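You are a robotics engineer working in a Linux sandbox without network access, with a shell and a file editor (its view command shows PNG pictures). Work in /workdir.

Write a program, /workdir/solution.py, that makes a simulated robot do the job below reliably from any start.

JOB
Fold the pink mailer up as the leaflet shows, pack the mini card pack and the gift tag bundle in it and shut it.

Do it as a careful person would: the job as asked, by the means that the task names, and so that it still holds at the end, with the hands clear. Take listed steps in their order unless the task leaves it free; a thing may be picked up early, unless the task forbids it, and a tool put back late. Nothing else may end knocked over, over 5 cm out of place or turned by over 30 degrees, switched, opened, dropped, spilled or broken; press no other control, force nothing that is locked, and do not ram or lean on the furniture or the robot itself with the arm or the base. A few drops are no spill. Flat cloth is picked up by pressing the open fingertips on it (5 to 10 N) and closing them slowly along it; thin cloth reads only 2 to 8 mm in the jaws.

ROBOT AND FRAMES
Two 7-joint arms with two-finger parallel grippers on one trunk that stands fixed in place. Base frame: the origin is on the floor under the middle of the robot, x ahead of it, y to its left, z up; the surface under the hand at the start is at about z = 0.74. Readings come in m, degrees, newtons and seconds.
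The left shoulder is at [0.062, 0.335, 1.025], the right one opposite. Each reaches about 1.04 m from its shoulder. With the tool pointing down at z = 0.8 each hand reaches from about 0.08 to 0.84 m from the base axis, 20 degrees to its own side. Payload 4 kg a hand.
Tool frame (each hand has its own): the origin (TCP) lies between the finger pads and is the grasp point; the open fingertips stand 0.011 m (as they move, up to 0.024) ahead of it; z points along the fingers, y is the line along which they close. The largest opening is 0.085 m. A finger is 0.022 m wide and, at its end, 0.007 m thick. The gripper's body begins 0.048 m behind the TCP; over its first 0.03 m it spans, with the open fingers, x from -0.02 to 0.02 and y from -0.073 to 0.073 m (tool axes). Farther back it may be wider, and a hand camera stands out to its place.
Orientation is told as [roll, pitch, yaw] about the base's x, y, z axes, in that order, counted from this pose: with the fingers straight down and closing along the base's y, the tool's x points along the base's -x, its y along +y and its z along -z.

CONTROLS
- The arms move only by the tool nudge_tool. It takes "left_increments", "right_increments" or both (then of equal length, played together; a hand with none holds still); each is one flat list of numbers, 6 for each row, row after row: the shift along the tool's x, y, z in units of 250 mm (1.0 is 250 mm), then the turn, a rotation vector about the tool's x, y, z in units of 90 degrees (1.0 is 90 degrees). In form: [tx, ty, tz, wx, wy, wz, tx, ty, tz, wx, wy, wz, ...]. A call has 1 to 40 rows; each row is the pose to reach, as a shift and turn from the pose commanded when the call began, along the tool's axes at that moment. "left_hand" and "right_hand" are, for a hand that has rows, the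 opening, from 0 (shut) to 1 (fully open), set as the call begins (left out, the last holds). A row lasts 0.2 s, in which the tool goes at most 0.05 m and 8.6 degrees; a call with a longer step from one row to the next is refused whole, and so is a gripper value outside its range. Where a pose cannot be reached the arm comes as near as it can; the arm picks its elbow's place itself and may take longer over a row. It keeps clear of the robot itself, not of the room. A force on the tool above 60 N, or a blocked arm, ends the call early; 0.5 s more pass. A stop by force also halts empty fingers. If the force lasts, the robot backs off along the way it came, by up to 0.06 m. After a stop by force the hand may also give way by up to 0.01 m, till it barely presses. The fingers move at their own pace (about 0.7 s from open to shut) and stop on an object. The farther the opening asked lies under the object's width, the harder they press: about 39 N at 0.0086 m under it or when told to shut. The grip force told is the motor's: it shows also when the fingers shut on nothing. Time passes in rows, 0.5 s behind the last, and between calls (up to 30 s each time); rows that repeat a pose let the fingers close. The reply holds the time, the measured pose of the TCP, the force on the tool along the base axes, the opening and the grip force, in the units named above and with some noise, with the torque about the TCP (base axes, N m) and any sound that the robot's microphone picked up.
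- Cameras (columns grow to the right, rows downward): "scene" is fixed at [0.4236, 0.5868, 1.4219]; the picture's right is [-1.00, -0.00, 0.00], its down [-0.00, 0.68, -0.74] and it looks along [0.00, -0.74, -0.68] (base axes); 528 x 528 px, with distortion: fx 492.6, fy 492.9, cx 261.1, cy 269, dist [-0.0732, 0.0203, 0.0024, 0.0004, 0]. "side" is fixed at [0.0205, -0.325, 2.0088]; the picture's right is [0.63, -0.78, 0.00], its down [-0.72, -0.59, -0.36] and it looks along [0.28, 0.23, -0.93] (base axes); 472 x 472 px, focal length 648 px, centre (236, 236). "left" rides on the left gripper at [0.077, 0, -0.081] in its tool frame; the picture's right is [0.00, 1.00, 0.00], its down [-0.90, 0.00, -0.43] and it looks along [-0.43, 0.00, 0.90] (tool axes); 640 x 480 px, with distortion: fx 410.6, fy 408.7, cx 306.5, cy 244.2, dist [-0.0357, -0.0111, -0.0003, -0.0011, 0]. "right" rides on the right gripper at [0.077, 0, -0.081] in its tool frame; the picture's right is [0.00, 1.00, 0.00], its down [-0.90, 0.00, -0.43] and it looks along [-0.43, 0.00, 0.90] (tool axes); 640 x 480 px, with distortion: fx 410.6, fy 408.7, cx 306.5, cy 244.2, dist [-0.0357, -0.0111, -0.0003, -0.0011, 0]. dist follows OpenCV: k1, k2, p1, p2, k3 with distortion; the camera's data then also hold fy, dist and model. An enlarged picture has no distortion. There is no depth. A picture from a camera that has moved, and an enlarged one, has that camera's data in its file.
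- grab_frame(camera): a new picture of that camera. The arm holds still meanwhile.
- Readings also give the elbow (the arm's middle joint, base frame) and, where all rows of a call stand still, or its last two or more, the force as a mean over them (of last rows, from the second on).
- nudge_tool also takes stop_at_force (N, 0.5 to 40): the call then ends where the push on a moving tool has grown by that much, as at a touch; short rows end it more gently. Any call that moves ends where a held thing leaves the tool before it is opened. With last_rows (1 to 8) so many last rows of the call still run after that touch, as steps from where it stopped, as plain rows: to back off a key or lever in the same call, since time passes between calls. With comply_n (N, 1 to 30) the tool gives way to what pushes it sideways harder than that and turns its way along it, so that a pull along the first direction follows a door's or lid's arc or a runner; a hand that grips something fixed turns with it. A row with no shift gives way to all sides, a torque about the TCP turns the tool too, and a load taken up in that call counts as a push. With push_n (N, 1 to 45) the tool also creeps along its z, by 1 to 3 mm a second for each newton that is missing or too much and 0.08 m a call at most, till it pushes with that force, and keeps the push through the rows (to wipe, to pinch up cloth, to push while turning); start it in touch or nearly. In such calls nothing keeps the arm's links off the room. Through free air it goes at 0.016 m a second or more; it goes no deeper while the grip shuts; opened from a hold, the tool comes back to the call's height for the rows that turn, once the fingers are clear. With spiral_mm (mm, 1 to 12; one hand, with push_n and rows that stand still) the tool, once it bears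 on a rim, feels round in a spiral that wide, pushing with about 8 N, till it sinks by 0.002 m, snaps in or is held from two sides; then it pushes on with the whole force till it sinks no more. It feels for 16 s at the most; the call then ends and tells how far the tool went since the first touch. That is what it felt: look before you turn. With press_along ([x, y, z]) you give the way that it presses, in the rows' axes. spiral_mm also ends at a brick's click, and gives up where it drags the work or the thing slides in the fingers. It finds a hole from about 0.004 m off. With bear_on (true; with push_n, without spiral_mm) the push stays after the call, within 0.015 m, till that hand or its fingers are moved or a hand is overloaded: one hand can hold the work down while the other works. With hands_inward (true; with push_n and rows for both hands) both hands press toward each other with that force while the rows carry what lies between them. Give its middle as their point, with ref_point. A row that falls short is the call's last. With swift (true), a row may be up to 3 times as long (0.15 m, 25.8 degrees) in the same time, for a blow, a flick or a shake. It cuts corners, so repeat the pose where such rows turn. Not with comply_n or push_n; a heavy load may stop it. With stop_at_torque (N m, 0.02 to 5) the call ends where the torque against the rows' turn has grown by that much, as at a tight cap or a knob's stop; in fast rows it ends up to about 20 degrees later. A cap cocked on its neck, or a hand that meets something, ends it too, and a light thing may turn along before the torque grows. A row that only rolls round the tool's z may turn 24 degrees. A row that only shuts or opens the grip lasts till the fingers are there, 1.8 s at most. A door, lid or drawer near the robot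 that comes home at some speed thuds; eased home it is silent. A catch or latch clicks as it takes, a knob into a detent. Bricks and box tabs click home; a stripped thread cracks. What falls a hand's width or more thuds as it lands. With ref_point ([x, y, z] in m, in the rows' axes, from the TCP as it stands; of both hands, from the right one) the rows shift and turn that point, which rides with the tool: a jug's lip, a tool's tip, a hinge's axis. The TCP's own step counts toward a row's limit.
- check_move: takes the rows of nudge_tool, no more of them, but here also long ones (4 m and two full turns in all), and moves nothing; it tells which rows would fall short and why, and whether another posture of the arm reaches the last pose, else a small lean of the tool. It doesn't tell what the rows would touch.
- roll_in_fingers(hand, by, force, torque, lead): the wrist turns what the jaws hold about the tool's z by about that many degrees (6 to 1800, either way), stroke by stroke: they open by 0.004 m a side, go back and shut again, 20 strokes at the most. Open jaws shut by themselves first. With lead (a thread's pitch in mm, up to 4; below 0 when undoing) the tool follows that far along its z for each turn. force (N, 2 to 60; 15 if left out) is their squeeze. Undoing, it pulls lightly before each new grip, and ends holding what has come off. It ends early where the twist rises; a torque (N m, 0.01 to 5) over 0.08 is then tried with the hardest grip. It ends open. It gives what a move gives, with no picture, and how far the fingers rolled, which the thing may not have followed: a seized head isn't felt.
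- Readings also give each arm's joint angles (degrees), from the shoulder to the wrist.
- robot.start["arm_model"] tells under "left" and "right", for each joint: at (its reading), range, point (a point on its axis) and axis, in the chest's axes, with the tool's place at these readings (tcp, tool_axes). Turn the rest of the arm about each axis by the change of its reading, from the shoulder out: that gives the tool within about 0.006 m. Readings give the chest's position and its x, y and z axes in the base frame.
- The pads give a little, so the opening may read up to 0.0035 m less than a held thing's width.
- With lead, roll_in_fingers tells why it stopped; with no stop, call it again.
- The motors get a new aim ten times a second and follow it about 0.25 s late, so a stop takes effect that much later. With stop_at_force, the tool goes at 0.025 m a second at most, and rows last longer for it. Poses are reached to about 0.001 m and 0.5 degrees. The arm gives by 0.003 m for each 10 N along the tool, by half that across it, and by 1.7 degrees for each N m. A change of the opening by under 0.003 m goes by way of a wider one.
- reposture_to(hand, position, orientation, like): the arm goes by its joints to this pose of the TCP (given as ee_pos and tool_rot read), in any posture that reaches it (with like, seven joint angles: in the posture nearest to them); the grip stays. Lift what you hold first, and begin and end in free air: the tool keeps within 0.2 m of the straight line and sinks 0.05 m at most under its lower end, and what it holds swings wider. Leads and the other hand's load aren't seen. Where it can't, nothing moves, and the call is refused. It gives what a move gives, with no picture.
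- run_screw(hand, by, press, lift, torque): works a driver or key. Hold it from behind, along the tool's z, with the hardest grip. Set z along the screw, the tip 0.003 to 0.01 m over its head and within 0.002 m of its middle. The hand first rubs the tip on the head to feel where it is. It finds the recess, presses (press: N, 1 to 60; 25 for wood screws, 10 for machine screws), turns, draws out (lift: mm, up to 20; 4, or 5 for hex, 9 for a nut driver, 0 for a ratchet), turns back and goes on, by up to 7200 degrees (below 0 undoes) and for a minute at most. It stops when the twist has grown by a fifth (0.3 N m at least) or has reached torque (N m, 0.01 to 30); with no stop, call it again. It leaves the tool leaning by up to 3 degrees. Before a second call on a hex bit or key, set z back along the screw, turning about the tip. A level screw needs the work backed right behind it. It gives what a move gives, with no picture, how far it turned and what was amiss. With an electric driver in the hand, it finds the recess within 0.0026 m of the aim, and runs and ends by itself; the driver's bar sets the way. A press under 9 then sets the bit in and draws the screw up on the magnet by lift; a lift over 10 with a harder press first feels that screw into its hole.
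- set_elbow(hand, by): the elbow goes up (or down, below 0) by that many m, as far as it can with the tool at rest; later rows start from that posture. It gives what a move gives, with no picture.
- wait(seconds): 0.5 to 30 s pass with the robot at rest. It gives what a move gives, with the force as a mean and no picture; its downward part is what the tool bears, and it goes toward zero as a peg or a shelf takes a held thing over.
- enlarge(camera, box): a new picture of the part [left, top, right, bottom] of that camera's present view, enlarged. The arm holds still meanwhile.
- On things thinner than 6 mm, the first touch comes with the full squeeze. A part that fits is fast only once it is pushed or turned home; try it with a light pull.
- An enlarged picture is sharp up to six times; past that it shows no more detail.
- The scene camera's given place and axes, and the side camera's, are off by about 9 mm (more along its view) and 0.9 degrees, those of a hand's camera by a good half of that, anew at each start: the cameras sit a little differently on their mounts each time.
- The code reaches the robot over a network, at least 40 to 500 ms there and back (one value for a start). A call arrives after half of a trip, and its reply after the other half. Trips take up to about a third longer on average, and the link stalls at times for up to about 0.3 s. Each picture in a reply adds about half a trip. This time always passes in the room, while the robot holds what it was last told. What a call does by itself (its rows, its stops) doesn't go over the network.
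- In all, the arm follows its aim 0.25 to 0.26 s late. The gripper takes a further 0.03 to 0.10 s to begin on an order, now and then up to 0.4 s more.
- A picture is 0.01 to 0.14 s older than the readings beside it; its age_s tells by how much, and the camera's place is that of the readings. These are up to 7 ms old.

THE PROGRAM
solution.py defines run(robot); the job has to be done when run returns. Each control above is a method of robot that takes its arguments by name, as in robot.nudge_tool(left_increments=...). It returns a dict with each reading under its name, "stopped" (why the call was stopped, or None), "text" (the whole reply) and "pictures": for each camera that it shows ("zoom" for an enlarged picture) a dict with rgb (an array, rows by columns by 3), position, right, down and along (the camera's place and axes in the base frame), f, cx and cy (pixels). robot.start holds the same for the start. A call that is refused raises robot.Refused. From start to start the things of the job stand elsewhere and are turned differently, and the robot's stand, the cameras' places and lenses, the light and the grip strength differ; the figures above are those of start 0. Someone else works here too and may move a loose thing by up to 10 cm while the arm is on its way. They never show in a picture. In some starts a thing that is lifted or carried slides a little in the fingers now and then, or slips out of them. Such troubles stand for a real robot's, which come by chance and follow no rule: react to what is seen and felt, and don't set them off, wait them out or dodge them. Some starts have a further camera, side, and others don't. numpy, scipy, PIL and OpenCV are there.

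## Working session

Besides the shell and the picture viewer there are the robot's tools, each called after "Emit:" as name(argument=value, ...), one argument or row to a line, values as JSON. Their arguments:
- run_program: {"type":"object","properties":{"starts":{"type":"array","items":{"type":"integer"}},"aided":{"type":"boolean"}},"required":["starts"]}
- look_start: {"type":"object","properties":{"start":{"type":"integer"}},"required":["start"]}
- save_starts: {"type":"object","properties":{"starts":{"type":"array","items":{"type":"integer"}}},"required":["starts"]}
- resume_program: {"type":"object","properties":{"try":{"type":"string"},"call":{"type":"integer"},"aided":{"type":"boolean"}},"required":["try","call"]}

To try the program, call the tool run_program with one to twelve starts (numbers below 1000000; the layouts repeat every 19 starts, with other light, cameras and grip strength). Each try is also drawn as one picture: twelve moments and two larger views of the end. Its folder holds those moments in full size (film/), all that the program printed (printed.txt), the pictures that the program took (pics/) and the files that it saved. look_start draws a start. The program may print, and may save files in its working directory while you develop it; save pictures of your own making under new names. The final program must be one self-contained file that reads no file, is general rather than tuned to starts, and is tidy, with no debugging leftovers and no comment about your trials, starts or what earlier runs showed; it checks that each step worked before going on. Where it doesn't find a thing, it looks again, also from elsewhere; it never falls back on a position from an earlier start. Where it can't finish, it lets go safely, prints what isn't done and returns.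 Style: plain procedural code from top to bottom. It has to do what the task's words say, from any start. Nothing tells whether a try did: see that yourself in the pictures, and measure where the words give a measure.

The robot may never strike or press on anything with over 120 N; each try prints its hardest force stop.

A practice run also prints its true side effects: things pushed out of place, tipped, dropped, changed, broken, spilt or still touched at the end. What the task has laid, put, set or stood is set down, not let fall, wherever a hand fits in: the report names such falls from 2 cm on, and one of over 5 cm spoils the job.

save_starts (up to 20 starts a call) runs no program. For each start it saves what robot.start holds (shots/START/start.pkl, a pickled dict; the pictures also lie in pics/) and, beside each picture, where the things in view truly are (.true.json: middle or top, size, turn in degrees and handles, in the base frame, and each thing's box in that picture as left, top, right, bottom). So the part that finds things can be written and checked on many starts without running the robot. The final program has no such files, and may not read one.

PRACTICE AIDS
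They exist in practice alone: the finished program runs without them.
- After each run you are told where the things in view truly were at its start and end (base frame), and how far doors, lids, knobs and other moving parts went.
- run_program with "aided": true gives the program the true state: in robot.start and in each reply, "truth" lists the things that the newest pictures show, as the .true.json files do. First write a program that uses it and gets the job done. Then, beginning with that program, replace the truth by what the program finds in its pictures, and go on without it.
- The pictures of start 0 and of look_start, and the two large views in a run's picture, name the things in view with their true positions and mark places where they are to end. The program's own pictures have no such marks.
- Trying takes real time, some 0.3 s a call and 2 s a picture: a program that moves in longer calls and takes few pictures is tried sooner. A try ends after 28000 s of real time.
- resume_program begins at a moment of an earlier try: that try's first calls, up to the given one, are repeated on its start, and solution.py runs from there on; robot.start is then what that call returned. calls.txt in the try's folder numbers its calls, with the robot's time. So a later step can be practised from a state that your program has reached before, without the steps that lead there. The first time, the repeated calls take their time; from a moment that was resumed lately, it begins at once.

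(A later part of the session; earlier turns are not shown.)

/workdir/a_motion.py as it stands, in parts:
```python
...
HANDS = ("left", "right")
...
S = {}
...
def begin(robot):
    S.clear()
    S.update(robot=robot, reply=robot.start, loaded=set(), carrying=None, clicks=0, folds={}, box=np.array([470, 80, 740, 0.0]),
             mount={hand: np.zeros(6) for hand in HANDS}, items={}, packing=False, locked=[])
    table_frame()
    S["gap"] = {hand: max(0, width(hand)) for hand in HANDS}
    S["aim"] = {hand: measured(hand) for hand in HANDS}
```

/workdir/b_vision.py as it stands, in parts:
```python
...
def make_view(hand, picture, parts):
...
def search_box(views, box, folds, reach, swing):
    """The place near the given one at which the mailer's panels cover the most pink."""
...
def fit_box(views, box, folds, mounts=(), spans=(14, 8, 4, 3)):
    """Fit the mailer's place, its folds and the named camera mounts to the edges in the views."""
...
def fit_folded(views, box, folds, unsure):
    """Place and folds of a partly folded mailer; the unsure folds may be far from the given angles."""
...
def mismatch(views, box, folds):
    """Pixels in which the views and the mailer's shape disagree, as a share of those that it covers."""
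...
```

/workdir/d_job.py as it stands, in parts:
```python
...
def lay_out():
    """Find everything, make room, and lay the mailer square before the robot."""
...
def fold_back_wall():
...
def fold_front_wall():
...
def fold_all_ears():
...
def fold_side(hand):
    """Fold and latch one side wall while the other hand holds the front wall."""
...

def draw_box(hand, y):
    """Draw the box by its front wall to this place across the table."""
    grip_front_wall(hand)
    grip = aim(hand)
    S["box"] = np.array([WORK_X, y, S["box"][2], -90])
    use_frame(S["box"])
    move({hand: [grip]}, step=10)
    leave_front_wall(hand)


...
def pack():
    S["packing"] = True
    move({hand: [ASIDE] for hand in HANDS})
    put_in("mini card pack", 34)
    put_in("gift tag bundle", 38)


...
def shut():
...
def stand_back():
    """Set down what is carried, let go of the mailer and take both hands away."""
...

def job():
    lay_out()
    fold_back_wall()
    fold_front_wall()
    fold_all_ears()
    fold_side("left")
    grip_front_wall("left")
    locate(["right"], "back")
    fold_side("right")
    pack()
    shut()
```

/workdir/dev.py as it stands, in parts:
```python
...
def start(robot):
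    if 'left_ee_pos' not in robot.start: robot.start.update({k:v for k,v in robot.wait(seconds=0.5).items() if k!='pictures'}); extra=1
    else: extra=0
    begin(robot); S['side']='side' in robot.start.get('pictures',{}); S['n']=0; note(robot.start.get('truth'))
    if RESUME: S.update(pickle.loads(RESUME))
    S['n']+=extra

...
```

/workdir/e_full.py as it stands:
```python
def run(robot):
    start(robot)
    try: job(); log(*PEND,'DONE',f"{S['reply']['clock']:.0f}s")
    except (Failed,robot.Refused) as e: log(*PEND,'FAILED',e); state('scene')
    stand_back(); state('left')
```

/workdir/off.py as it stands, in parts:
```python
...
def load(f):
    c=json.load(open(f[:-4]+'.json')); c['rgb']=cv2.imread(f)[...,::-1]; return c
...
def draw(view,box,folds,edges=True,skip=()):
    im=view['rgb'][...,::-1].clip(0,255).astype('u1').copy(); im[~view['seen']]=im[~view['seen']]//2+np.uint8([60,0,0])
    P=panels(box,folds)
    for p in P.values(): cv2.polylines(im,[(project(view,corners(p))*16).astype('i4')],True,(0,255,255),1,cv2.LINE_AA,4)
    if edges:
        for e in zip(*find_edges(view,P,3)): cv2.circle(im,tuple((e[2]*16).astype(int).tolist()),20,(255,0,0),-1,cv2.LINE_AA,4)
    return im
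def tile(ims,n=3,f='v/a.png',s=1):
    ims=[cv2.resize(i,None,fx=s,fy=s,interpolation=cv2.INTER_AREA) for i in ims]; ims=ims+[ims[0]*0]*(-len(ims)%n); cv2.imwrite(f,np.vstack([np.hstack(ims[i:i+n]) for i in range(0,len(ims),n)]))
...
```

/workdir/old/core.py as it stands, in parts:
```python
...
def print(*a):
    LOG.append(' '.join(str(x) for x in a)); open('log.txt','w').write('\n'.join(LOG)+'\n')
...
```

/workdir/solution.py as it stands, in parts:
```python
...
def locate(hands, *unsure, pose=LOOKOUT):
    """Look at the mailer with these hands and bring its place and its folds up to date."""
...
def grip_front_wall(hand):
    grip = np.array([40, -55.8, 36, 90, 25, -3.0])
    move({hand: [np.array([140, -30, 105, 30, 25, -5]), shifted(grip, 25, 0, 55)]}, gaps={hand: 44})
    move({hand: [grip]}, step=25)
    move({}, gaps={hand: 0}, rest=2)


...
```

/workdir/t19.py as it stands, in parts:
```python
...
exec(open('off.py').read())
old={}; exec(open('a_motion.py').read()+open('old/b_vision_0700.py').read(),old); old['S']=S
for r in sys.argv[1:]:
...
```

```bash
cd /workdir; python3 - <<'E'
s=open('d_job.py').read()
i=s.index('def job():')
s=s[:i]+'''def run(robot):
    begin(robot)
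    steps = [("lay the mailer out", lay_out), ("fold the back wall", fold_back_wall), ("fold the front wall", fold_front_wall),
             ("fold the ears in", fold_all_ears), ("fold the side walls", fold_both_sides), ("pack the items", pack),
             ("shut the lid", shut)]
    try:
        while steps:
            steps[0][1]()
            del steps[0]
    except (Failed, robot.Refused) as trouble:
        print("Stopped: %s. Not done: %s." % (trouble, ", ".join(name for name, _ in steps)))
    try:
        stand_back()
    except (Failed, robot.Refused) as trouble:
        print("The hands may not be clear: %s." % trouble)
    if not steps:
        print("The mailer is folded, packed and shut.")
'''
s=s.replace('''def draw_box(hand, y):''','''def fold_both_sides():
    fold_side("left")
    grip_front_wall("left")
    locate(["right"], "back")
    fold_side("right")


def draw_box(hand, y):''')
open('d_job.py','w').write(s)
a=open('a_motion.py').read()
if not a.startswith('"""'):
    a='''"""Fold the pink mailer, pack the two items in it and shut it.

Lengths are in mm and angles in degrees. The mailer's frame has u across it, v toward its lid and w up.
A hand's pose is (a, v, w, twist, out, back): the place of its fingertips, with a counted toward the hand's
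own side, so that one path serves both hands; then its twist about the fingers, and how far the wrist
leans outward and toward the lid.
"""
'''+a
    open('a_motion.py','w').write(a)
d=open('dev.py').read()
d=d.replace("def run(robot):\n    start(robot)\n    try: job()","def job(): lay_out(); fold_back_wall(); fold_front_wall(); fold_all_ears(); fold_both_sides(); pack(); shut()\ndef run(robot):\n    start(robot)\n    try: job()")
open('dev.py','w').write(d)
print('def job' in d, 'job()' in open('e_full.py').read())
E
cat e_full.py; tail -8 dev.py
cat > mkfinal <<'E'
#!/bin/sh
cd /workdir; cat [a-d]_*.py > solution.py; python3 -m py_compile solution.py; python3 -m pyflakes solution.py 2>/dev/null; wc -l solution.py
E
chmod +x mkfinal; ./mkfinal
```

```text
False True
def run(robot):
    start(robot)
    try: job(); log(*PEND,'DONE',f"{S['reply']['clock']:.0f}s")
    except (Failed,robot.Refused) as e: log(*PEND,'FAILED',e); state('scene')
    stand_back(); state('left')
def moved():
    b=boxline(); p=S.get('pbox'); S['pbox']=S['box'].copy()
    return b if p is None or np.abs(p-S['box']).max()>3 or 'err' in b else ''
traced('locate',lambda r:f"{moved()} m{mismatch(r,S['box'],S['folds'])*100:.0f} {foldline()}")
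for _n in 'drag start_front_wall raise_back_wall overfold_back_wall raise_front_wall fold_ears grip_front_wall straighten_back_wall raise_side roll_side crease_strip draw_box latch_side grip_lid fold_tuck fold_wing hold_side_wall close_lid fetch_box reseat'.split(): traced(_n,lambda r:None)
traced('in_fingers',lambda r:f"{r} {[tbox(n) for n in ITEMS if n in T]}")
traced('lies_inside',lambda r:f"{r} {[(inbox(S['items'][n])[:4],tbox(n)) for n in ITEMS if n in T and abs(tbox(n)[0])<200]}")
traced('press_lid',lambda r:str(r))
1363 solution.py
```

```bash
cd /workdir; echo 'def job(): lay_out(); fold_back_wall(); fold_front_wall(); fold_all_ears(); fold_both_sides(); pack(); shut()' >> dev.py; ./mkfinal; tail -32 solution.py
```

```text
1363 solution.py
            leave_side_wall("right")
        locate(HANDS, "lid", pose=SIDELONG)
        if home and S["folds"]["lid"] + S["folds"]["back"] > 173:
            break


def stand_back():
    """Set down what is carried, let go of the mailer and take both hands away."""
    carrier, S["carrying"] = S["carrying"], None
    if carrier:
        move({carrier: [np.r_[aim(carrier)[:2], 0, aim(carrier)[3:]]]}, step=10, stop_at_force=4)
    move({}, gaps={hand: min(85, max(0, width(hand)) + 20) for hand in HANDS})
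    get_ready()


def run(robot):
    begin(robot)
    steps = [("lay the mailer out", lay_out), ("fold the back wall", fold_back_wall), ("fold the front wall", fold_front_wall),
             ("fold the ears in", fold_all_ears), ("fold the side walls", fold_both_sides), ("pack the items", pack),
             ("shut the lid", shut)]
    try:
        while steps:
            steps[0][1]()
            del steps[0]
    except (Failed, robot.Refused) as trouble:
        print("Stopped: %s. Not done: %s." % (trouble, ", ".join(name for name, _ in steps)))
    try:
        stand_back()
    except (Failed, robot.Refused) as trouble:
        print("The hands may not be clear: %s." % trouble)
    if not steps:
        print("The mailer is folded, packed and shut.")
```

Emit:
run_program(
  starts=[203,207,211,215],
)

```text
start 203: the program ran to its end; ended at 740 s after 373 calls; force stops 0; side effects: none; picture: runs/070_start203/film.png
truly, at the start (base frame, m): pink mailer middle [0.479, 0.088, 0.741], turned 160.0 degrees; mini card pack middle [0.445, 0.397, 0.749], turned 89.0 degrees; pink mailer inside top [0.478, 0.084, 0.743], turned 160.0 degrees; gift tag bundle middle [0.32, -0.332, 0.749], turned 44.0 degrees; pink mailer left lid wing middle [0.514, -0.102, 0.741], turned to 0.0 degrees (shut 90.0, open 0.0); pink mailer right front ear middle [0.406, 0.203, 0.741], turned to -0.0 degrees (shut 90.0, open 0.0); pink mailer front wall middle [0.508, 0.166, 0.741], turned to 0.0 degrees (shut 90.0, open 0.0); pink mailer tuck flap middle [0.394, -0.14, 0.741], turned to -0.0 degrees (shut 90.0, open 0.0); pink mailer lid middle [0.421, -0.067, 0.741], turned to -0.0 degrees (shut 90.0, open 0.0); pink mailer left back ear middle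 [0.552, -0.027, 0.741], turned to 0.0 degrees (shut 90.0, open 0.0); pink mailer back wall middle [0.45, 0.01, 0.741], turned to -0.0 degrees (shut 90.0, open 0.0); pink mailer left front ear middle [0.61, 0.127, 0.741], turned to -0.0 degrees (shut 90.0, open 0.0); pink mailer right outer wall middle [0.369, 0.129, 0.741], turned to -0.0 degrees (shut 90.0, open 0.0); pink mailer right wall top middle [0.338, 0.141, 0.741], turned to 0.0 degrees (shut 90.0, open 0.0); pink mailer right inner wall middle [0.308, 0.152, 0.741], turned to 0.0 degrees (shut 90.0, open 0.0); pink mailer left outer wall middle [0.59, 0.047, 0.741], turned to -0.0 degrees (shut 90.0, open 0.0)
truly, at the end (base frame, m): pink mailer middle [0.47, -0.005, 0.741], turned -89.0 degrees; mini card pack middle [0.476, 0.031, 0.752], turned 1.0 degrees; pink mailer inside top [0.474, -0.005, 0.743], turned -89.0 degrees; gift tag bundle middle [0.469, -0.043, 0.752], turned -179.0 degrees; pink mailer right wall top middle [0.471, -0.09, 0.8], turned to 93.0 degrees (shut 90.0, open 0.0); pink mailer left wall top middle [0.468, 0.08, 0.8], turned to 93.0 degrees (shut 90.0, open 0.0); pink mailer right front ear middle [0.439, -0.091, 0.771], turned to 89.4 degrees (shut 90.0, open 0.0); pink mailer right outer wall middle [0.471, -0.094, 0.771], turned to 89.5 degrees (shut 90.0, open 0.0); pink mailer right lid wing middle [0.472, -0.081, 0.777], turned to 91.9 degrees (shut 90.0, open 0.0); pink mailer right inner wall middle [0.471, -0.086, 0.771], turned to 86.3 degrees (shut 90.0, open 0.0); pink mailer left front ear middle [0.436, 0.08, 0.771], turned to 89.4 degrees (shut 90.0, open 0.0); pink mailer left outer wall middle [0.468, 0.084, 0.771], turned to 89.5 degrees (shut 90.0, open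 0.0); pink mailer left lid wing middle [0.469, 0.072, 0.777], turned to 89.0 degrees (shut 90.0, open 0.0); pink mailer left inner wall middle [0.468, 0.076, 0.771], turned to 86.3 degrees (shut 90.0, open 0.0); pink mailer right back ear middle [0.501, -0.09, 0.769], turned to 89.5 degrees (shut 90.0, open 0.0); pink mailer left back ear middle [0.498, 0.081, 0.769], turned to 89.5 degrees (shut 90.0, open 0.0)
truly, parts that move: pink mailer left lid wing turns from 90 (shut) to 0 (open) degrees: 0 at the start, -0.1 to 153.6 on the way, 89 at the end; pink mailer right front ear turns from 90 (shut) to 0 (open) degrees: -0 at the start, -56.5 to 171.5 on the way, 89.4 at the end; pink mailer front wall turns from 90 (shut) to 0 (open) degrees: 0 at the start, 0 to 154.3 on the way, 86.9 at the end; pink mailer tuck flap turns from 90 (shut) to 0 (open) degrees: -0 at the start, -0 to 106.2 on the way, 88.3 at the end; pink mailer lid turns from 90 (shut) to 0 (open) degrees: -0 at the start, -5.6 to 91.3 on the way, 91.2 at the end; pink mailer left back ear turns from 90 (shut) to 0 (open) degrees: 0 at the start, -36.2 to 171.6 on the way, 89.5 at the end; pink mailer back wall turns from 90 (shut) to 0 (open) degrees: -0 at the start, -0.2 to 150.4 on the way, 91.3 at the end; pink mailer left front ear turns from 90 (shut) to 0 (open) degrees: -0 at the start, -56.5 to 171.3 on the way, 89.4 at the end
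The mailer is folded, packed and shut.

start 207: the program ran to its end; ended at 691 s after 361 calls; force stops 0; side effects: none; picture: runs/070_start207/film.png
truly, at the start (base frame, m): pink mailer middle [0.441, 0.099, 0.741], turned -145.0 degrees; mini card pack middle [0.451, 0.423, 0.749], turned -107.0 degrees; pink mailer inside top [0.443, 0.096, 0.743], turned -145.0 degrees; gift tag bundle middle [0.373, -0.347, 0.749], turned -68.0 degrees; pink mailer left front ear middle [0.483, 0.229, 0.741], turned to -0.0 degrees (shut 90.0, open 0.0); pink mailer left inner wall middle [0.591, 0.204, 0.741], turned to 0.0 degrees (shut 90.0, open 0.0); pink mailer left wall top middle [0.565, 0.186, 0.741], turned to 0.0 degrees (shut 90.0, open 0.0); pink mailer left outer wall middle [0.538, 0.167, 0.741], turned to -0.0 degrees (shut 90.0, open 0.0); pink mailer tuck flap middle [0.58, -0.101, 0.741], turned to -0.0 degrees (shut 90.0, open 0.0); pink mailer right lid wing middle [0.455, -0.093, 0.741], turned to 0.0 degrees (shut 90.0, open 0.0); pink mailer front wall middle [0.393, 0.168, 0.741], turned to 0.0 degrees (shut 90.0, open 0.0); pink mailer lid middle [0.535, -0.036, 0.741], turned to -0.0 degrees (shut 90.0, open 0.0); pink mailer left back ear middle [0.577, 0.094, 0.741], turned to 0.0 degrees (shut 90.0, open 0.0); pink mailer right back ear middle [0.399, -0.03, 0.741], turned to 0.0 degrees (shut 90.0, open 0.0); pink mailer back wall middle [0.489, 0.031, 0.741], turned to -0.0 degrees (shut 90.0, open 0.0); pink mailer left lid wing middle [0.616, 0.02, 0.741], turned to 0.0 degrees (shut 90.0, open 0.0)
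truly, at the end (base frame, m): pink mailer middle [0.47, -0.005, 0.741], turned -88.0 degrees; mini card pack middle [0.472, 0.03, 0.752], turned -177.0 degrees; pink mailer inside top [0.474, -0.004, 0.743], turned -88.0 degrees; gift tag bundle middle [0.474, -0.043, 0.752], turned 2.0 degrees; pink mailer right wall top middle [0.472, -0.09, 0.8], turned to 93.2 degrees (shut 90.0, open 0.0); pink mailer left wall top middle [0.467, 0.081, 0.8], turned to 91.8 degrees (shut 90.0, open 0.0); pink mailer right front ear middle [0.44, -0.091, 0.771], turned to 89.6 degrees (shut 90.0, open 0.0); pink mailer right outer wall middle [0.472, -0.093, 0.771], turned to 89.5 degrees (shut 90.0, open 0.0); pink mailer right lid wing middle [0.472, -0.08, 0.777], turned to 93.3 degrees (shut 90.0, open 0.0); pink mailer right inner wall middle [0.472, -0.086, 0.771], turned to 86.1 degrees (shut 90.0, open 0.0); pink mailer left outer wall middle [0.467, 0.084, 0.771], turned to 89.5 degrees (shut 90.0, open 0.0); pink mailer left front ear middle [0.436, 0.08, 0.771], turned to 89.4 degrees (shut 90.0, open 0.0); pink mailer left lid wing middle [0.468, 0.072, 0.777], turned to 90.5 degrees (shut 90.0, open 0.0); pink mailer left inner wall middle [0.467, 0.077, 0.771], turned to 87.5 degrees (shut 90.0, open 0.0); pink mailer right back ear middle [0.502, -0.089, 0.769], turned to 89.5 degrees (shut 90.0, open 0.0); pink mailer left back ear middle [0.497, 0.081, 0.769], turned to 89.5 degrees (shut 90.0, open 0.0)
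truly, parts that move: pink mailer left front ear turns from 90 (shut) to 0 (open) degrees: -0 at the start, -55.4 to 170.2 on the way, 89.4 at the end; pink mailer left inner wall turns from 90 (shut) to 0 (open) degrees: 0 at the start, 0 to 109.2 on the way, 87.5 at the end; pink mailer left wall top turns from 90 (shut) to 0 (open) degrees: 0 at the start, -0.9 to 94 on the way, 91.8 at the end; pink mailer left outer wall turns from 90 (shut) to 0 (open) degrees: -0 at the start, -0.1 to 90.5 on the way, 89.5 at the end; pink mailer tuck flap turns from 90 (shut) to 0 (open) degrees: -0 at the start, -0 to 109.2 on the way, 88.3 at the end; pink mailer right lid wing turns from 90 (shut) to 0 (open) degrees: 0 at the start, 0 to 163.4 on the way, 93.3 at the end; pink mailer front wall turns from 90 (shut) to 0 (open) degrees: 0 at the start, 0 to 153.9 on the way, 87.3 at the end; pink mailer lid turns from 90 (shut) to 0 (open) degrees: -0 at the start, -6.4 to 91.3 on the way, 91.2 at the end
The mailer is folded, packed and shut.

start 211: the program ran to its end; ended at 682 s after 373 calls; force stops 0; side effects: none; picture: runs/070_start211/film.png
truly, at the start (base frame, m): pink mailer middle [0.487, 0.086, 0.741], turned -74.0 degrees; mini card pack middle [0.656, 0.43, 0.749], turned 143.0 degrees; pink mailer inside top [0.491, 0.087, 0.743], turned -74.0 degrees; gift tag bundle middle [0.491, -0.33, 0.749], turned -11.0 degrees; pink mailer right inner wall middle [0.539, -0.089, 0.741], turned to 0.0 degrees (shut 90.0, open 0.0); pink mailer right wall top middle [0.53, -0.059, 0.741], turned to 0.0 degrees (shut 90.0, open 0.0); pink mailer right outer wall middle [0.52, -0.027, 0.741], turned to -0.0 degrees (shut 90.0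, open 0.0); pink mailer left inner wall middle [0.436, 0.262, 0.741], turned to 0.0 degrees (shut 90.0, open 0.0); pink mailer left back ear middle [0.536, 0.214, 0.741], turned to 0.0 degrees (shut 90.0, open 0.0); pink mailer left wall top middle [0.445, 0.231, 0.741], turned to 0.0 degrees (shut 90.0, open 0.0); pink mailer right front ear middle [0.439, -0.041, 0.741], turned to -0.0 degrees (shut 90.0, open 0.0); pink mailer right back ear middle [0.597, 0.005, 0.741], turned to 0.0 degrees (shut 90.0, open 0.0); pink mailer left lid wing middle [0.619, 0.228, 0.741], turned to 0.0 degrees (shut 90.0, open 0.0); pink mailer left outer wall middle [0.454, 0.199, 0.741], turned to -0.0 degrees (shut 90.0, open 0.0); pink mailer right lid wing middle [0.674, 0.038, 0.741], turned to 0.0 degrees (shut 90.0, open 0.0); pink mailer front wall middle [0.407, 0.063, 0.741], turned to 0.0 degrees (shut 90.0, open 0.0)
truly, at the end (base frame, m): pink mailer middle [0.443, -0.039, 0.741], turned -60.0 degrees; mini card pack middle [0.431, -0.004, 0.752], turned 29.0 degrees; pink mailer inside top [0.446, -0.037, 0.743], turned -60.0 degrees; gift tag bundle middle [0.466, -0.069, 0.752], turned -152.0 degrees; pink mailer tuck flap middle [0.393, -0.067, 0.86], turned to 42.1 degrees (shut 90.0, open 0.0); pink mailer right lid wing middle [0.479, -0.107, 0.814], turned to 89.9 degrees (shut 90.0, open 0.0); pink mailer right wall top middle [0.485, -0.113, 0.8], turned to 93.5 degrees (shut 90.0, open 0.0); pink mailer lid middle [0.452, -0.034, 0.832], turned to 52.4 degrees (shut 90.0, open 0.0); pink mailer right front ear middle [0.458, -0.128, 0.77], turned to 89.5 degrees (shut 90.0, open 0.0); pink mailer right outer wall middle [0.487, -0.116, 0.771], turned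 to 89.5 degrees (shut 90.0, open 0.0); pink mailer right inner wall middle [0.483, -0.109, 0.771], turned to 85.8 degrees (shut 90.0, open 0.0); pink mailer left lid wing middle [0.402, 0.027, 0.814], turned to 90.2 degrees (shut 90.0, open 0.0); pink mailer left wall top middle [0.401, 0.035, 0.8], turned to 92.5 degrees (shut 90.0, open 0.0); pink mailer right back ear middle [0.511, -0.098, 0.769], turned to 89.5 degrees (shut 90.0, open 0.0); pink mailer front wall middle [0.395, -0.066, 0.771], turned to 88.3 degrees (shut 90.0, open 0.0); pink mailer left back ear middle [0.426, 0.05, 0.769], turned to 89.5 degrees (shut 90.0, open 0.0)
truly, parts that move: pink mailer right inner wall turns from 90 (shut) to 0 (open) degrees: 0 at the start, 0 to 109.3 on the way, 85.8 at the end; pink mailer right wall top turns from 90 (shut) to 0 (open) degrees: 0 at the start, 0 to 96.6 on the way, 93.5 at the end; pink mailer right outer wall turns from 90 (shut) to 0 (open) degrees: -0 at the start, -0.1 to 90.4 on the way, 89.5 at the end; pink mailer left inner wall turns from 90 (shut) to 0 (open) degrees: 0 at the start, 0 to 110.2 on the way, 86.8 at the end; pink mailer left back ear turns from 90 (shut) to 0 (open) degrees: 0 at the start, -37.3 to 171.4 on the way, 89.5 at the end; pink mailer left wall top turns from 90 (shut) to 0 (open) degrees: 0 at the start, -0.7 to 97.5 on the way, 92.5 at the end; pink mailer right front ear turns from 90 (shut) to 0 (open) degrees: -0 at the start, -54.5 to 172 on the way, 89.5 at the end; pink mailer right back ear turns from 90 (shut) to 0 (open) degrees: 0 at the start, -37.3 to 172 on the way, 89.5 at the end
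Stopped: the lid did not stay shut. Not done: shut the lid.

start 215: the program ran to its end; ended at 683 s after 371 calls; force stops 0; side effects: none; picture: runs/070_start215/film.png
truly, at the start (base frame, m): pink mailer middle [0.567, 0.046, 0.741], turned 148.0 degrees; mini card pack middle [0.531, 0.316, 0.749], turned -36.0 degrees; pink mailer inside top [0.565, 0.042, 0.743], turned 148.0 degrees; gift tag bundle middle [0.65, -0.243, 0.749], turned -145.0 degrees; pink mailer right front ear middle [0.519, 0.173, 0.741], turned to -0.0 degrees (shut 90.0, open 0.0); pink mailer right inner wall middle [0.412, 0.144, 0.741], turned to 0.0 degrees (shut 90.0, open 0.0); pink mailer right wall top middle [0.44, 0.127, 0.741], turned to 0.0 degrees (shut 90.0, open 0.0); pink mailer right outer wall middle [0.467, 0.109, 0.741], turned to -0.0 degrees (shut 90.0, open 0.0); pink mailer front wall middle [0.612, 0.116, 0.741], turned to 0.0 degrees (shut 90.0, open 0.0); pink mailer tuck flap middle [0.437, -0.16, 0.741], turned to -0.0 degrees (shut 90.0, open 0.0); pink mailer left lid wing middle [0.561, -0.147, 0.741], turned to 0.0 degrees (shut 90.0, open 0.0); pink mailer lid middle [0.478, -0.094, 0.741], turned to -0.0 degrees (shut 90.0, open 0.0); pink mailer right back ear middle [0.431, 0.035, 0.741], turned to 0.0 degrees (shut 90.0, open 0.0); pink mailer left back ear middle [0.615, -0.082, 0.741], turned to 0.0 degrees (shut 90.0, open 0.0); pink mailer back wall middle [0.522, -0.025, 0.741], turned to -0.0 degrees (shut 90.0, open 0.0); pink mailer right lid wing middle [0.395, -0.042, 0.741], turned to 0.0 degrees (shut 90.0, open 0.0)
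truly, at the end (base frame, m): pink mailer middle [0.459, 0.009, 0.741], turned -85.0 degrees; mini card pack middle [0.457, 0.043, 0.752], turned -174.0 degrees; pink mailer inside top [0.463, 0.009, 0.743], turned -85.0 degrees; gift tag bundle middle [0.464, -0.031, 0.752], turned 5.0 degrees; pink mailer left wall top middle [0.452, 0.094, 0.8], turned to 92.5 degrees (shut 90.0, open 0.0); pink mailer right wall top middle [0.465, -0.076, 0.8], turned to 93.0 degrees (shut 90.0, open 0.0); pink mailer left outer wall middle [0.451, 0.097, 0.771], turned to 89.5 degrees (shut 90.0, open 0.0); pink mailer left lid wing middle [0.453, 0.085, 0.777], turned to 91.8 degrees (shut 90.0, open 0.0); pink mailer left front ear middle [0.42, 0.091, 0.771], turned to 89.4 degrees (shut 90.0, open 0.0); pink mailer left inner wall middle [0.452, 0.09, 0.771], turned to 86.8 degrees (shut 90.0, open 0.0); pink mailer left back ear middle [0.481, 0.096, 0.769], turned to 89.5 degrees (shut 90.0, open 0.0); pink mailer right front ear middle [0.434, -0.079, 0.771], turned to 89.4 degrees (shut 90.0, open 0.0); pink mailer right outer wall middle [0.466, -0.079, 0.771], turned to 89.5 degrees (shut 90.0, open 0.0); pink mailer right lid wing middle [0.465, -0.067, 0.777], turned to 91.1 degrees (shut 90.0, open 0.0); pink mailer right inner wall middle [0.465, -0.072, 0.771], turned to 86.3 degrees (shut 90.0, open 0.0); pink mailer right back ear middle [0.495, -0.074, 0.769], turned to 89.5 degrees (shut 90.0, open 0.0)
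truly, parts that move: pink mailer right front ear turns from 90 (shut) to 0 (open) degrees: -0 at the start, -54.1 to 172 on the way, 89.4 at the end; pink mailer right inner wall turns from 90 (shut) to 0 (open) degrees: 0 at the start, 0 to 109.2 on the way, 86.3 at the end; pink mailer right wall top turns from 90 (shut) to 0 (open) degrees: 0 at the start, 0 to 96.8 on the way, 93 at the end; pink mailer right outer wall turns from 90 (shut) to 0 (open) degrees: -0 at the start, -0 to 90.4 on the way, 89.5 at the end; pink mailer front wall turns from 90 (shut) to 0 (open) degrees: 0 at the start, 0 to 153.6 on the way, 87.2 at the end; pink mailer tuck flap turns from 90 (shut) to 0 (open) degrees: -0 at the start, -0 to 103.8 on the way, 88.3 at the end; pink mailer left lid wing turns from 90 (shut) to 0 (open) degrees: 0 at the start, 0 to 159.5 on the way, 91.8 at the end; pink mailer lid turns from 90 (shut) to 0 (open) degrees: -0 at the start, -6.2 to 91.3 on the way, 91.2 at the end
The mailer is folded, packed and shut.
```

```bash
cd /workdir; cp solution.py old/final_v1.py; ls runs/070_start211 runs/070_start211/film; tail -48 runs/070_start211/calls.txt | cut -c1-220; ls runs/070_start211/pics | tail -24
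```

```text
runs/070_start211:
calls.txt
film
film.png
pics
printed.txt
solution.py

runs/070_start211/film:
00_0s.png
01_29s.png
02_70s.png
03_93s.png
04_122s.png
05_152s.png
06_218s.png
07_279s.png
08_345s.png
09_426s.png
10_588s.png
11_682s.png
326 590.8 s nudge_tool
327 594.0 s nudge_tool
328 597.6 s wait
329 601.1 s nudge_tool
330 602.3 s nudge_tool
331 605.0 s nudge_tool
332 606.8 s nudge_tool
333 607.0 s grab_frame
334 607.2 s grab_frame
335 611.7 s nudge_tool
336 612.5 s nudge_tool
337 614.8 s nudge_tool
338 615.8 s nudge_tool
339 616.0 s grab_frame
340 620.7 s nudge_tool
341 624.2 s nudge_tool
342 625.0 s nudge_tool
343 626.8 s nudge_tool
344 627.7 s nudge_tool
345 629.0 s nudge_tool
346 630.8 s nudge_tool
347 633.4 s nudge_tool
348 636.1 s nudge_tool
349 637.1 s nudge_tool
350 639.8 s nudge_tool
351 642.0 s nudge_tool
352 642.1 s grab_frame
353 642.4 s grab_frame
354 646.6 s nudge_tool
355 648.1 s nudge_tool
356 650.5 s nudge_tool
357 652.3 s nudge_tool
358 655.0 s nudge_tool
359 656.8 s nudge_tool
360 657.0 s grab_frame
361 657.2 s grab_frame
362 661.9 s nudge_tool
363 663.3 s nudge_tool
364 665.7 s nudge_tool
365 667.4 s nudge_tool
366 670.1 s nudge_tool
367 671.3 s nudge_tool
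368 671.4 s grab_frame
369 671.6 s grab_frame
370 673.1 s nudge_tool
371 674.6 s nudge_tool
372 678.5 s reposture_to
373 682.4 s reposture_to
364_left.json
364_left.png
365_right.json
365_right.png
371_left.json
371_left.png
379_left.json
379_left.png
380_right.json
380_right.png
385_left.json
385_left.png
399_left.json
399_left.png
400_right.json
400_right.png
408_left.json
408_left.png
409_right.json
409_right.png
416_left.json
416_left.png
417_right.json
417_right.png
```

View /workdir/runs/070_start211/film.png

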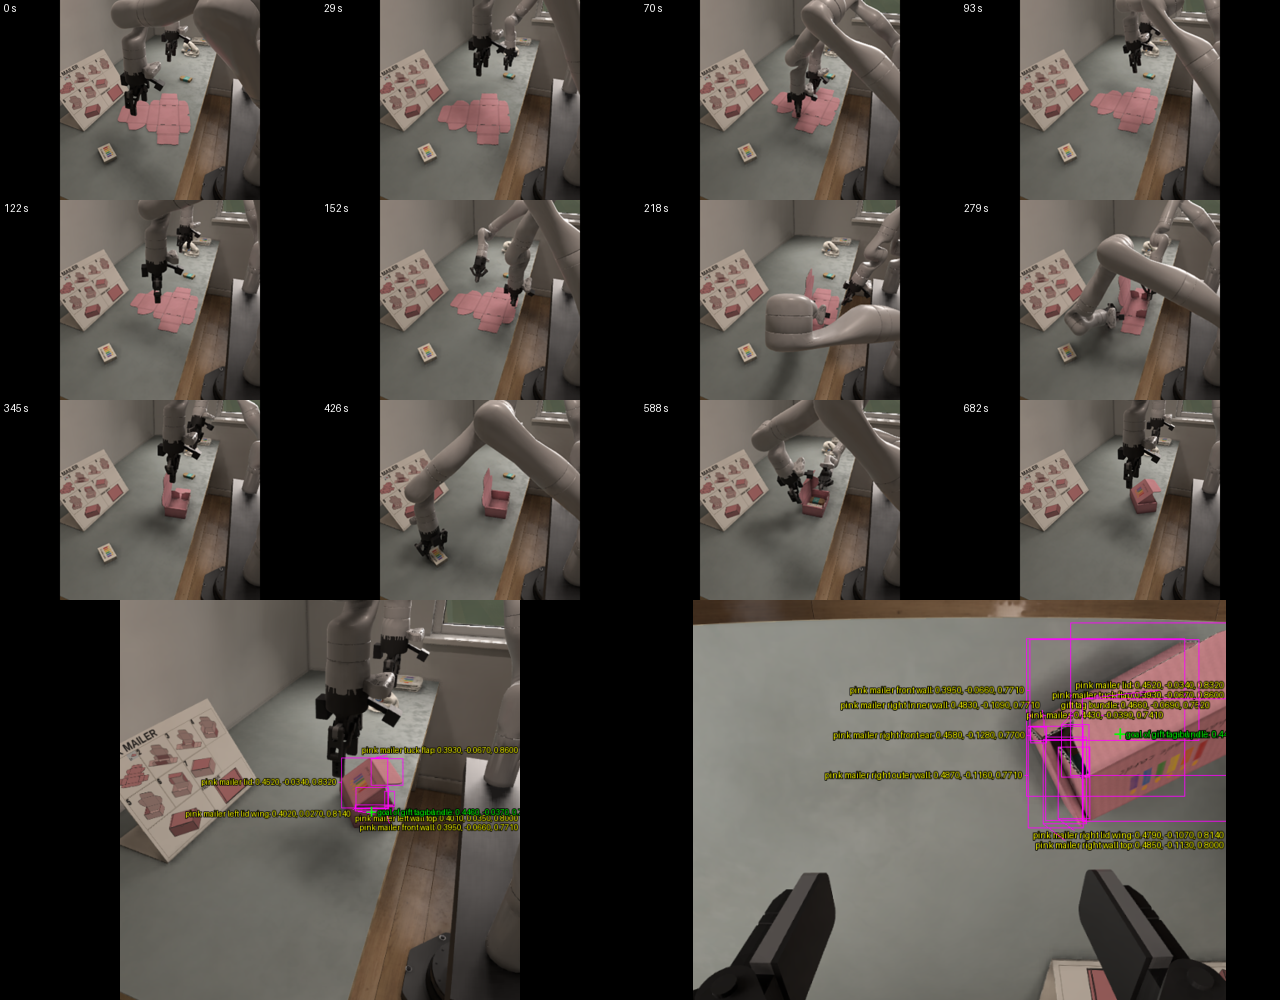

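```bash
cd /workdir; python3 - <<'E'
from PIL import Image
fs=['379_left','380_right','385_left','399_left','400_right','408_left']
im=Image.new('RGB',(1440,720))
for i,f in enumerate(fs): im.paste(Image.open(f'runs/070_start211/pics/{f}.png').resize((480,360)),(i%3*480,i//3*360))
im.save('v/a.png')
E
cat runs/070_start211/pics/385_left.json | head -c 900
```

```text
{"position": [0.4482, 0.1993, 1.031], "right": [-0.2624, 0.9139, -0.3095], "down": [0.946, 0.3068, 0.1038], "along": [0.1898, -0.2655, -0.9453], "f": 410.6, "cx": 306.5, "cy": 244.2, "fy": 408.7, "dist": [-0.0357, -0.0111, -0.0003, -0.0011, 0], "model": "radial", "age_s": 0.117}
```

View /workdir/v/a.png

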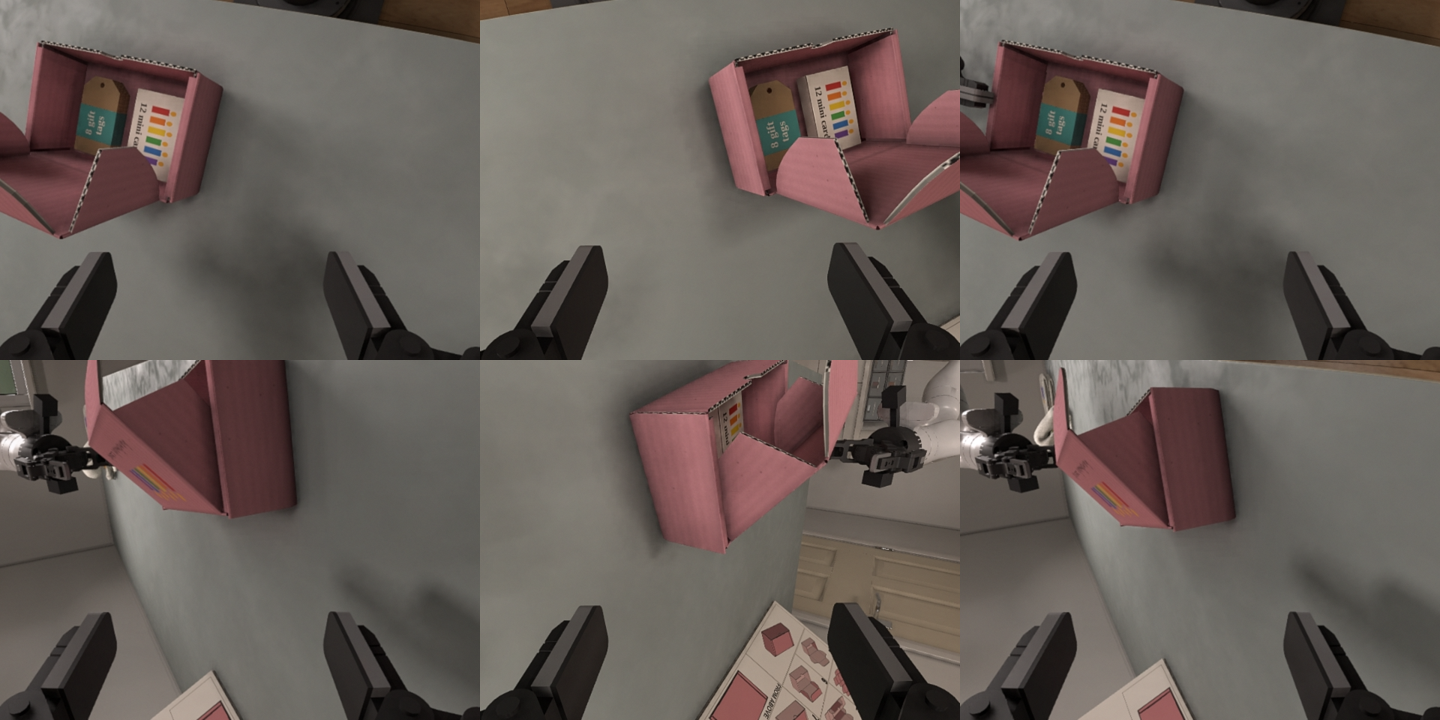

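```bash
cd /workdir; for r in 211 203 207 215; do echo $r; python3 - <<E
L=[l.split() for l in open('runs/070_start$r/calls.txt')]
L=[l for l in L if l[0].isdigit()]
t=[float(l[1]) for l in L]
s=[f"{l[0]}{l[3][0]}:{b-a:.1f}" for l,a,b in zip(L[1:],t,t[1:])]
print(' '.join(s[-42:-18] if $r==211 else s[-26:]))
E
done; ls runs/070_start211/pics | sed -n '1,200p' | grep png | tr '\n' ' '
```

```text
211
332n:1.8 333g:0.2 334g:0.2 335n:4.5 336n:0.8 337n:2.3 338n:1.0 339g:0.2 340n:4.7 341n:3.5 342n:0.8 343n:1.8 344n:0.9 345n:1.3 346n:1.8 347n:2.6 348n:2.7 349n:1.0 350n:2.7 351n:2.2 352g:0.1 353g:0.3 354n:4.2 355n:1.5
203
347n:2.8 348n:1.9 349g:0.3 350g:0.4 351n:4.7 352n:1.0 353n:2.4 354n:1.2 355g:0.2 356n:4.4 357n:3.8 358n:1.4 359n:2.7 360n:1.0 361n:2.6 362n:1.8 363n:2.8 364n:1.4 365n:2.8 366n:2.5 367g:0.2 368g:0.5 369n:1.7 370n:1.7 371r:4.6 372r:3.8
207
336n:2.7 337n:1.8 338g:0.1 339g:0.3 340n:4.3 341n:0.8 342n:2.3 343n:1.0 344g:0.2 345n:4.7 346n:3.4 347n:1.4 348n:2.6 349n:0.9 350n:2.4 351n:1.6 352n:2.9 353n:1.2 354n:2.6 355n:3.0 356g:0.2 357g:0.2 358n:1.5 359n:1.6 360r:3.7 361r:3.9
215
346n:2.6 347n:2.7 348g:0.1 349g:0.2 350n:4.4 351n:0.9 352n:2.2 353n:1.1 354g:0.1 355n:4.0 356n:3.5 357n:1.4 358n:2.6 359n:0.9 360n:2.4 361n:1.7 362n:3.0 363n:1.2 364n:2.7 365n:3.0 366g:0.1 367g:0.3 368n:1.5 369n:1.6 370r:4.0 371r:3.8
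000_left.png 000_right.png 000_scene.png 000_side.png 005_left.png 006_right.png 008_left.png 009_right.png 012_right.png 034_left.png 035_right.png 043_left.png 044_right.png 052_left.png 053_right.png 062_left.png 064_left.png 067_left.png 069_left.png 072_left.png 076_right.png 078_right.png 080_right.png 083_right.png 085_right.png 089_left.png 090_right.png 106_left.png 107_right.png 127_left.png 144_left.png 145_right.png 158_right.png 166_right.png 174_left.png 185_left.png 197_left.png 218_left.png 219_right.png 224_right.png 236_right.png 256_left.png 257_right.png 260_left.png 266_left.png 268_left.png 275_right.png 278_left.png 284_left.png 287_left.png 290_right.png 296_left.png 300_right.png 306_right.png 308_right.png 313_left.png 314_right.png 320_right.png 328_left.png 329_right.png 335_right.png 343_left.png 344_right.png 352_left.png 353_right.png 364_left.png 365_right.png 371_left.png 379_left.png 380_right.png 385_left.png 399_left.png 400_right.png 408_left.png 409_right.png 416_left.png 417_right.png 
```

```bash
cd /workdir; cat off.py; cat tr.py; cat t16.py; ls runs | tail -30
```

```text
# offline helpers: exec the program parts, rebuild views from a run's folder
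import glob,json,pickle,time
exec(''.join(open(f).read() for f in sorted(glob.glob('/workdir/[a-d]_*.py'))))
np.set_printoptions(suppress=True,linewidth=200,precision=2)
def load(f):
    c=json.load(open(f[:-4]+'.json')); c['rgb']=cv2.imread(f)[...,::-1]; return c
def setup(t):
    S['reply']={}
    for h in HANDS:
        p,R=t['tool'][h]; S['reply'][h+'_ee_pos']=p/1000; S['reply'][h+'_tool_rot']=Rotation.from_matrix(R@np.diag([-1,1,-1])).as_euler('xyz',degrees=True); S['reply'][h+'_gripper_width']=t['gap'][h]/1000
def views_of(d,only=None):
    tr={t['n']:t for t in pickle.load(open(d+'/trace.pkl','rb'))}; out={}
    ns=[int(l.split()[0]) for l in open(d+'/calls.txt') if 'grab_frame' in l or 'enlarge' in l]
    fs=[f for f in sorted(glob.glob(d+'/pics/*.png'),key=lambda f:int(f.split('/')[-1].split('_')[0])) if '/000_' not in f]
    for n,f in zip(ns[::-1],fs[::-1]):
        h=f.split('/')[-1][:-4].split('_')[1]
        if h in HANDS and n in tr and (only is None or n in only):
            setup(tr[n])
            if tr[n].get('mount'): S['mount']=dict(tr[n]['mount'])
            out[n]=make_view(h,load(f),hand_parts(h)[:2]+hand_parts(OTHER[h])); out[n]['t']=tr[n]
    return dict(sorted(out.items()))
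def draw(view,box,folds,edges=True,skip=()):
    im=view['rgb'][...,::-1].clip(0,255).astype('u1').copy(); im[~view['seen']]=im[~view['seen']]//2+np.uint8([60,0,0])
    P=panels(box,folds)
    for p in P.values(): cv2.polylines(im,[(project(view,corners(p))*16).astype('i4')],True,(0,255,255),1,cv2.LINE_AA,4)
    if edges:
        for e in zip(*find_edges(view,P,3)): cv2.circle(im,tuple((e[2]*16).astype(int).tolist()),20,(255,0,0),-1,cv2.LINE_AA,4)
    return im
def tile(ims,n=3,f='v/a.png',s=1):
    ims=[cv2.resize(i,None,fx=s,fy=s,interpolation=cv2.INTER_AREA) for i in ims]; ims=ims+[ims[0]*0]*(-len(ims)%n); cv2.imwrite(f,np.vstack([np.hstack(ims[i:i+n]) for i in range(0,len(ims),n)]))
def truebox(K):
    P={'right inner wall':(183.1,0),'left inner wall':(-183.1,0),'right outer wall':(118,0),'left outer wall':(-118,0),'right wall top':(151,0),'left wall top':(-151,0),'back wall':(0,83.5),'lid':(0,165.4),'tuck flap':(0,243.6),'left back ear':(-108.6,82.1),'right back ear':(108.6,82.1),'pink mailer':(0,0),'left lid wing':(-98.6,166),'right lid wing':(98.6,166)}
    a=np.array([P[k] for k in P if k in K])@[1,1j]; b=np.array([K[k]['centre'][:2] for k in P if k in K])@[1000,1000j]
    e=((b-b.mean())*np.conj(a-a.mean())).sum(); e/=abs(e); o=b.mean()-e*a.mean(); return np.array([o.real,o.imag,740,np.degrees(np.angle(e))])

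S['packing']=False; S['locked']=[]
N={'F':'front','B':'back','lid':'lid','tuck':'tuck'}
for s_ in HANDS:
    for a_,b_ in(('fe','front ear'),('be','back ear'),('o','outer'),('t','top'),('i','inner'),('w','wing')): N[s_[0].upper()+a_]=s_+' '+b_
SHORT={v:k for k,v in N.items()}
def truefolds(d,n):
    A={}
    for t in pickle.load(open(d+'/trace.pkl','rb')):
        if t['n']<=n: A.update(t['A'])
    return {N[k]:v for k,v in A.items()}
import sys
exec(open('off.py').read())
d='runs/'+sys.argv[1]; a,b=int(sys.argv[2]),int(sys.argv[3]); hs=[h for h in HANDS if h[0] in (sys.argv[4] if len(sys.argv)>4 else 'lr')]
last={}; seen=set()
for t in pickle.load(open(d+'/trace.pkl','rb')):
    if a<=t['n']<=b and t['n'] not in seen:
        seen.add(t['n']); S['frame']=t['frame']; S['gap']={h:max(0,t['gap'][h]) for h in HANDS}; s=f"{t['n']}"
        for h in hs:
            p=to_pose(h,*t['tool'][h]); s+=f" {h[0].upper()}{p[:3].round(1).tolist()}{p[3:].round().astype(int).tolist()} g{t['gap'][h]:.0f}"+(f" F{t['F'][h].round(0).tolist()}" if 'F' in t else '')+(f" q{np.round(t['q'][h]).astype(int).tolist()}" if 'q' in sys.argv[5:] else '')
        s+=' '+' '.join(f'{k}={v:.0f}' for k,v in t['A'].items() if abs(v-last.get(k,-99))>0.9); last.update({k:v for k,v in t['A'].items() if abs(v-last.get(k,-99))>0.9})
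        print(s.replace(', ',' '))
    elif t['n']<a: last.update(t['A'])
import sys,pickle
import numpy as np
np.set_printoptions(suppress=True,linewidth=200)
d='runs/'+sys.argv[1]; a,b=int(sys.argv[2]),int(sys.argv[3]); seen=set()
for t in pickle.load(open(d+'/trace.pkl','rb')):
    if a<=t['n']<=b and t['n'] not in seen:
        seen.add(t['n']); m=t['T'].get('pink mailer'); f=t['T'].get('front wall') or t['T'].get('back wall')
        print(t['n'], m and (m['centre'],m['yaw'],m['tilt']), f and (f['pivot'],))
054_start108
054_start109
054_start110
054_start112
055_start112
056_start112
057_start112
058_start3
059_start115
059_start118
059_start119
059_start120
059_start125
059_start130
059_start131
059_start132
060_start115
061_start3
062_start3
063_start3
064_start3
065_start3
066_start3
067_start3
068_start3
069_start3
070_start203
070_start207
070_start211
070_start215
```

```bash
cd /workdir; cat > rec.py <<'E'
# rebuild S for a resume of a final-build run: python3 rec.py RUN firstcalibpic lastcalibpic
import sys
exec(open('off.py').read())
d='runs/'+sys.argv[1]
S['mount']={h:np.zeros(6) for h in HANDS}
def V(lo,hi):
    return [make_view(f.split('_')[-1][:-4],load(f),[]) for f in sorted(glob.glob(d+'/pics/*.png')) if lo<=int(f.split('/')[-1][:3])<=hi]
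vs=V(int(sys.argv[2]),int(sys.argv[3])); box=np.array([470,0,740,-90.])
box,_,n=fit_box(vs,search_box(vs,box,{},112,30),{},mounts=HANDS,spans=(30,20,10,5,3,3)); print(box,n,S['mount'])
pickle.dump(S['mount'],open('mount.pkl','wb'))
E
python3 rec.py 070_start211 62 85
python3 - <<'E'
exec(open('off.py').read())
S['mount']=pickle.load(open('mount.pkl','rb')); d='runs/070_start211/pics/'
S['packing']=True
folds={'front':88,'back':87,'lid':0,'tuck':51,'left wing':92,'right wing':92}
for h in HANDS:
    for p,v in(('front ear',88),('back ear',88),('outer',90),('top',90),('inner',88)): folds[h+' '+p]=v; S['locked'].append(h+' '+p)
box=np.array([467,0,740,-90.]); ims=[]
for fs,u in((['364_left','365_right'],('lid','right wing')),(['371_left'],('lid',)),(['379_left','380_right'],('lid','left wing')),(['385_left'],('lid',))):
    vs=[make_view(f.split('_')[1],load(d+f+'.png'),[]) for f in fs]
    if fs[0][:3]=='364': folds['left wing']=0
    if fs[0][:3]=='379': folds['left wing']=92
    box,folds,n=fit_folded(vs,search_box(vs,box,folds,12,6),folds,u); print(box,n,{k:round(v) for k,v in folds.items() if k not in S['locked']},mismatch(vs,box,folds))
    ims.append(draw(vs[0],box,folds))
tile(ims,2)
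pickle.dump(dict(box=box,frame=box.copy(),folds=folds,mount=S['mount'],locked=S['locked'],packing=True,n=339),open('rs.pkl','wb'))
E
```

```text
[465.72  -2.24 740.   -87.33] 2036 {'left': array([ 4.05, -5.34, -5.79, -0.  , -0.1 ,  0.21]), 'right': array([-3.02, -1.79,  2.46, -0.11,  0.15,  0.62])}
[467.72  -0.13 740.   -89.26] 381 {'front': 87, 'back': 86, 'lid': 0, 'tuck': 50, 'left wing': 0, 'right wing': 91} 0.04680729672634192
[467.35   0.66 740.   -89.45] 190 {'front': 88, 'back': 86, 'lid': 1, 'tuck': 49, 'left wing': 1, 'right wing': 89} 0.04863267705852203
[467.63  -0.14 740.   -89.12] 372 {'front': 87, 'back': 87, 'lid': 0, 'tuck': 49, 'left wing': 91, 'right wing': 91} 0.04630395639690496
[467.26   0.74 740.   -89.28] 178 {'front': 88, 'back': 88, 'lid': -1, 'tuck': 49, 'left wing': 91, 'right wing': 86} 0.04818476222941878
```

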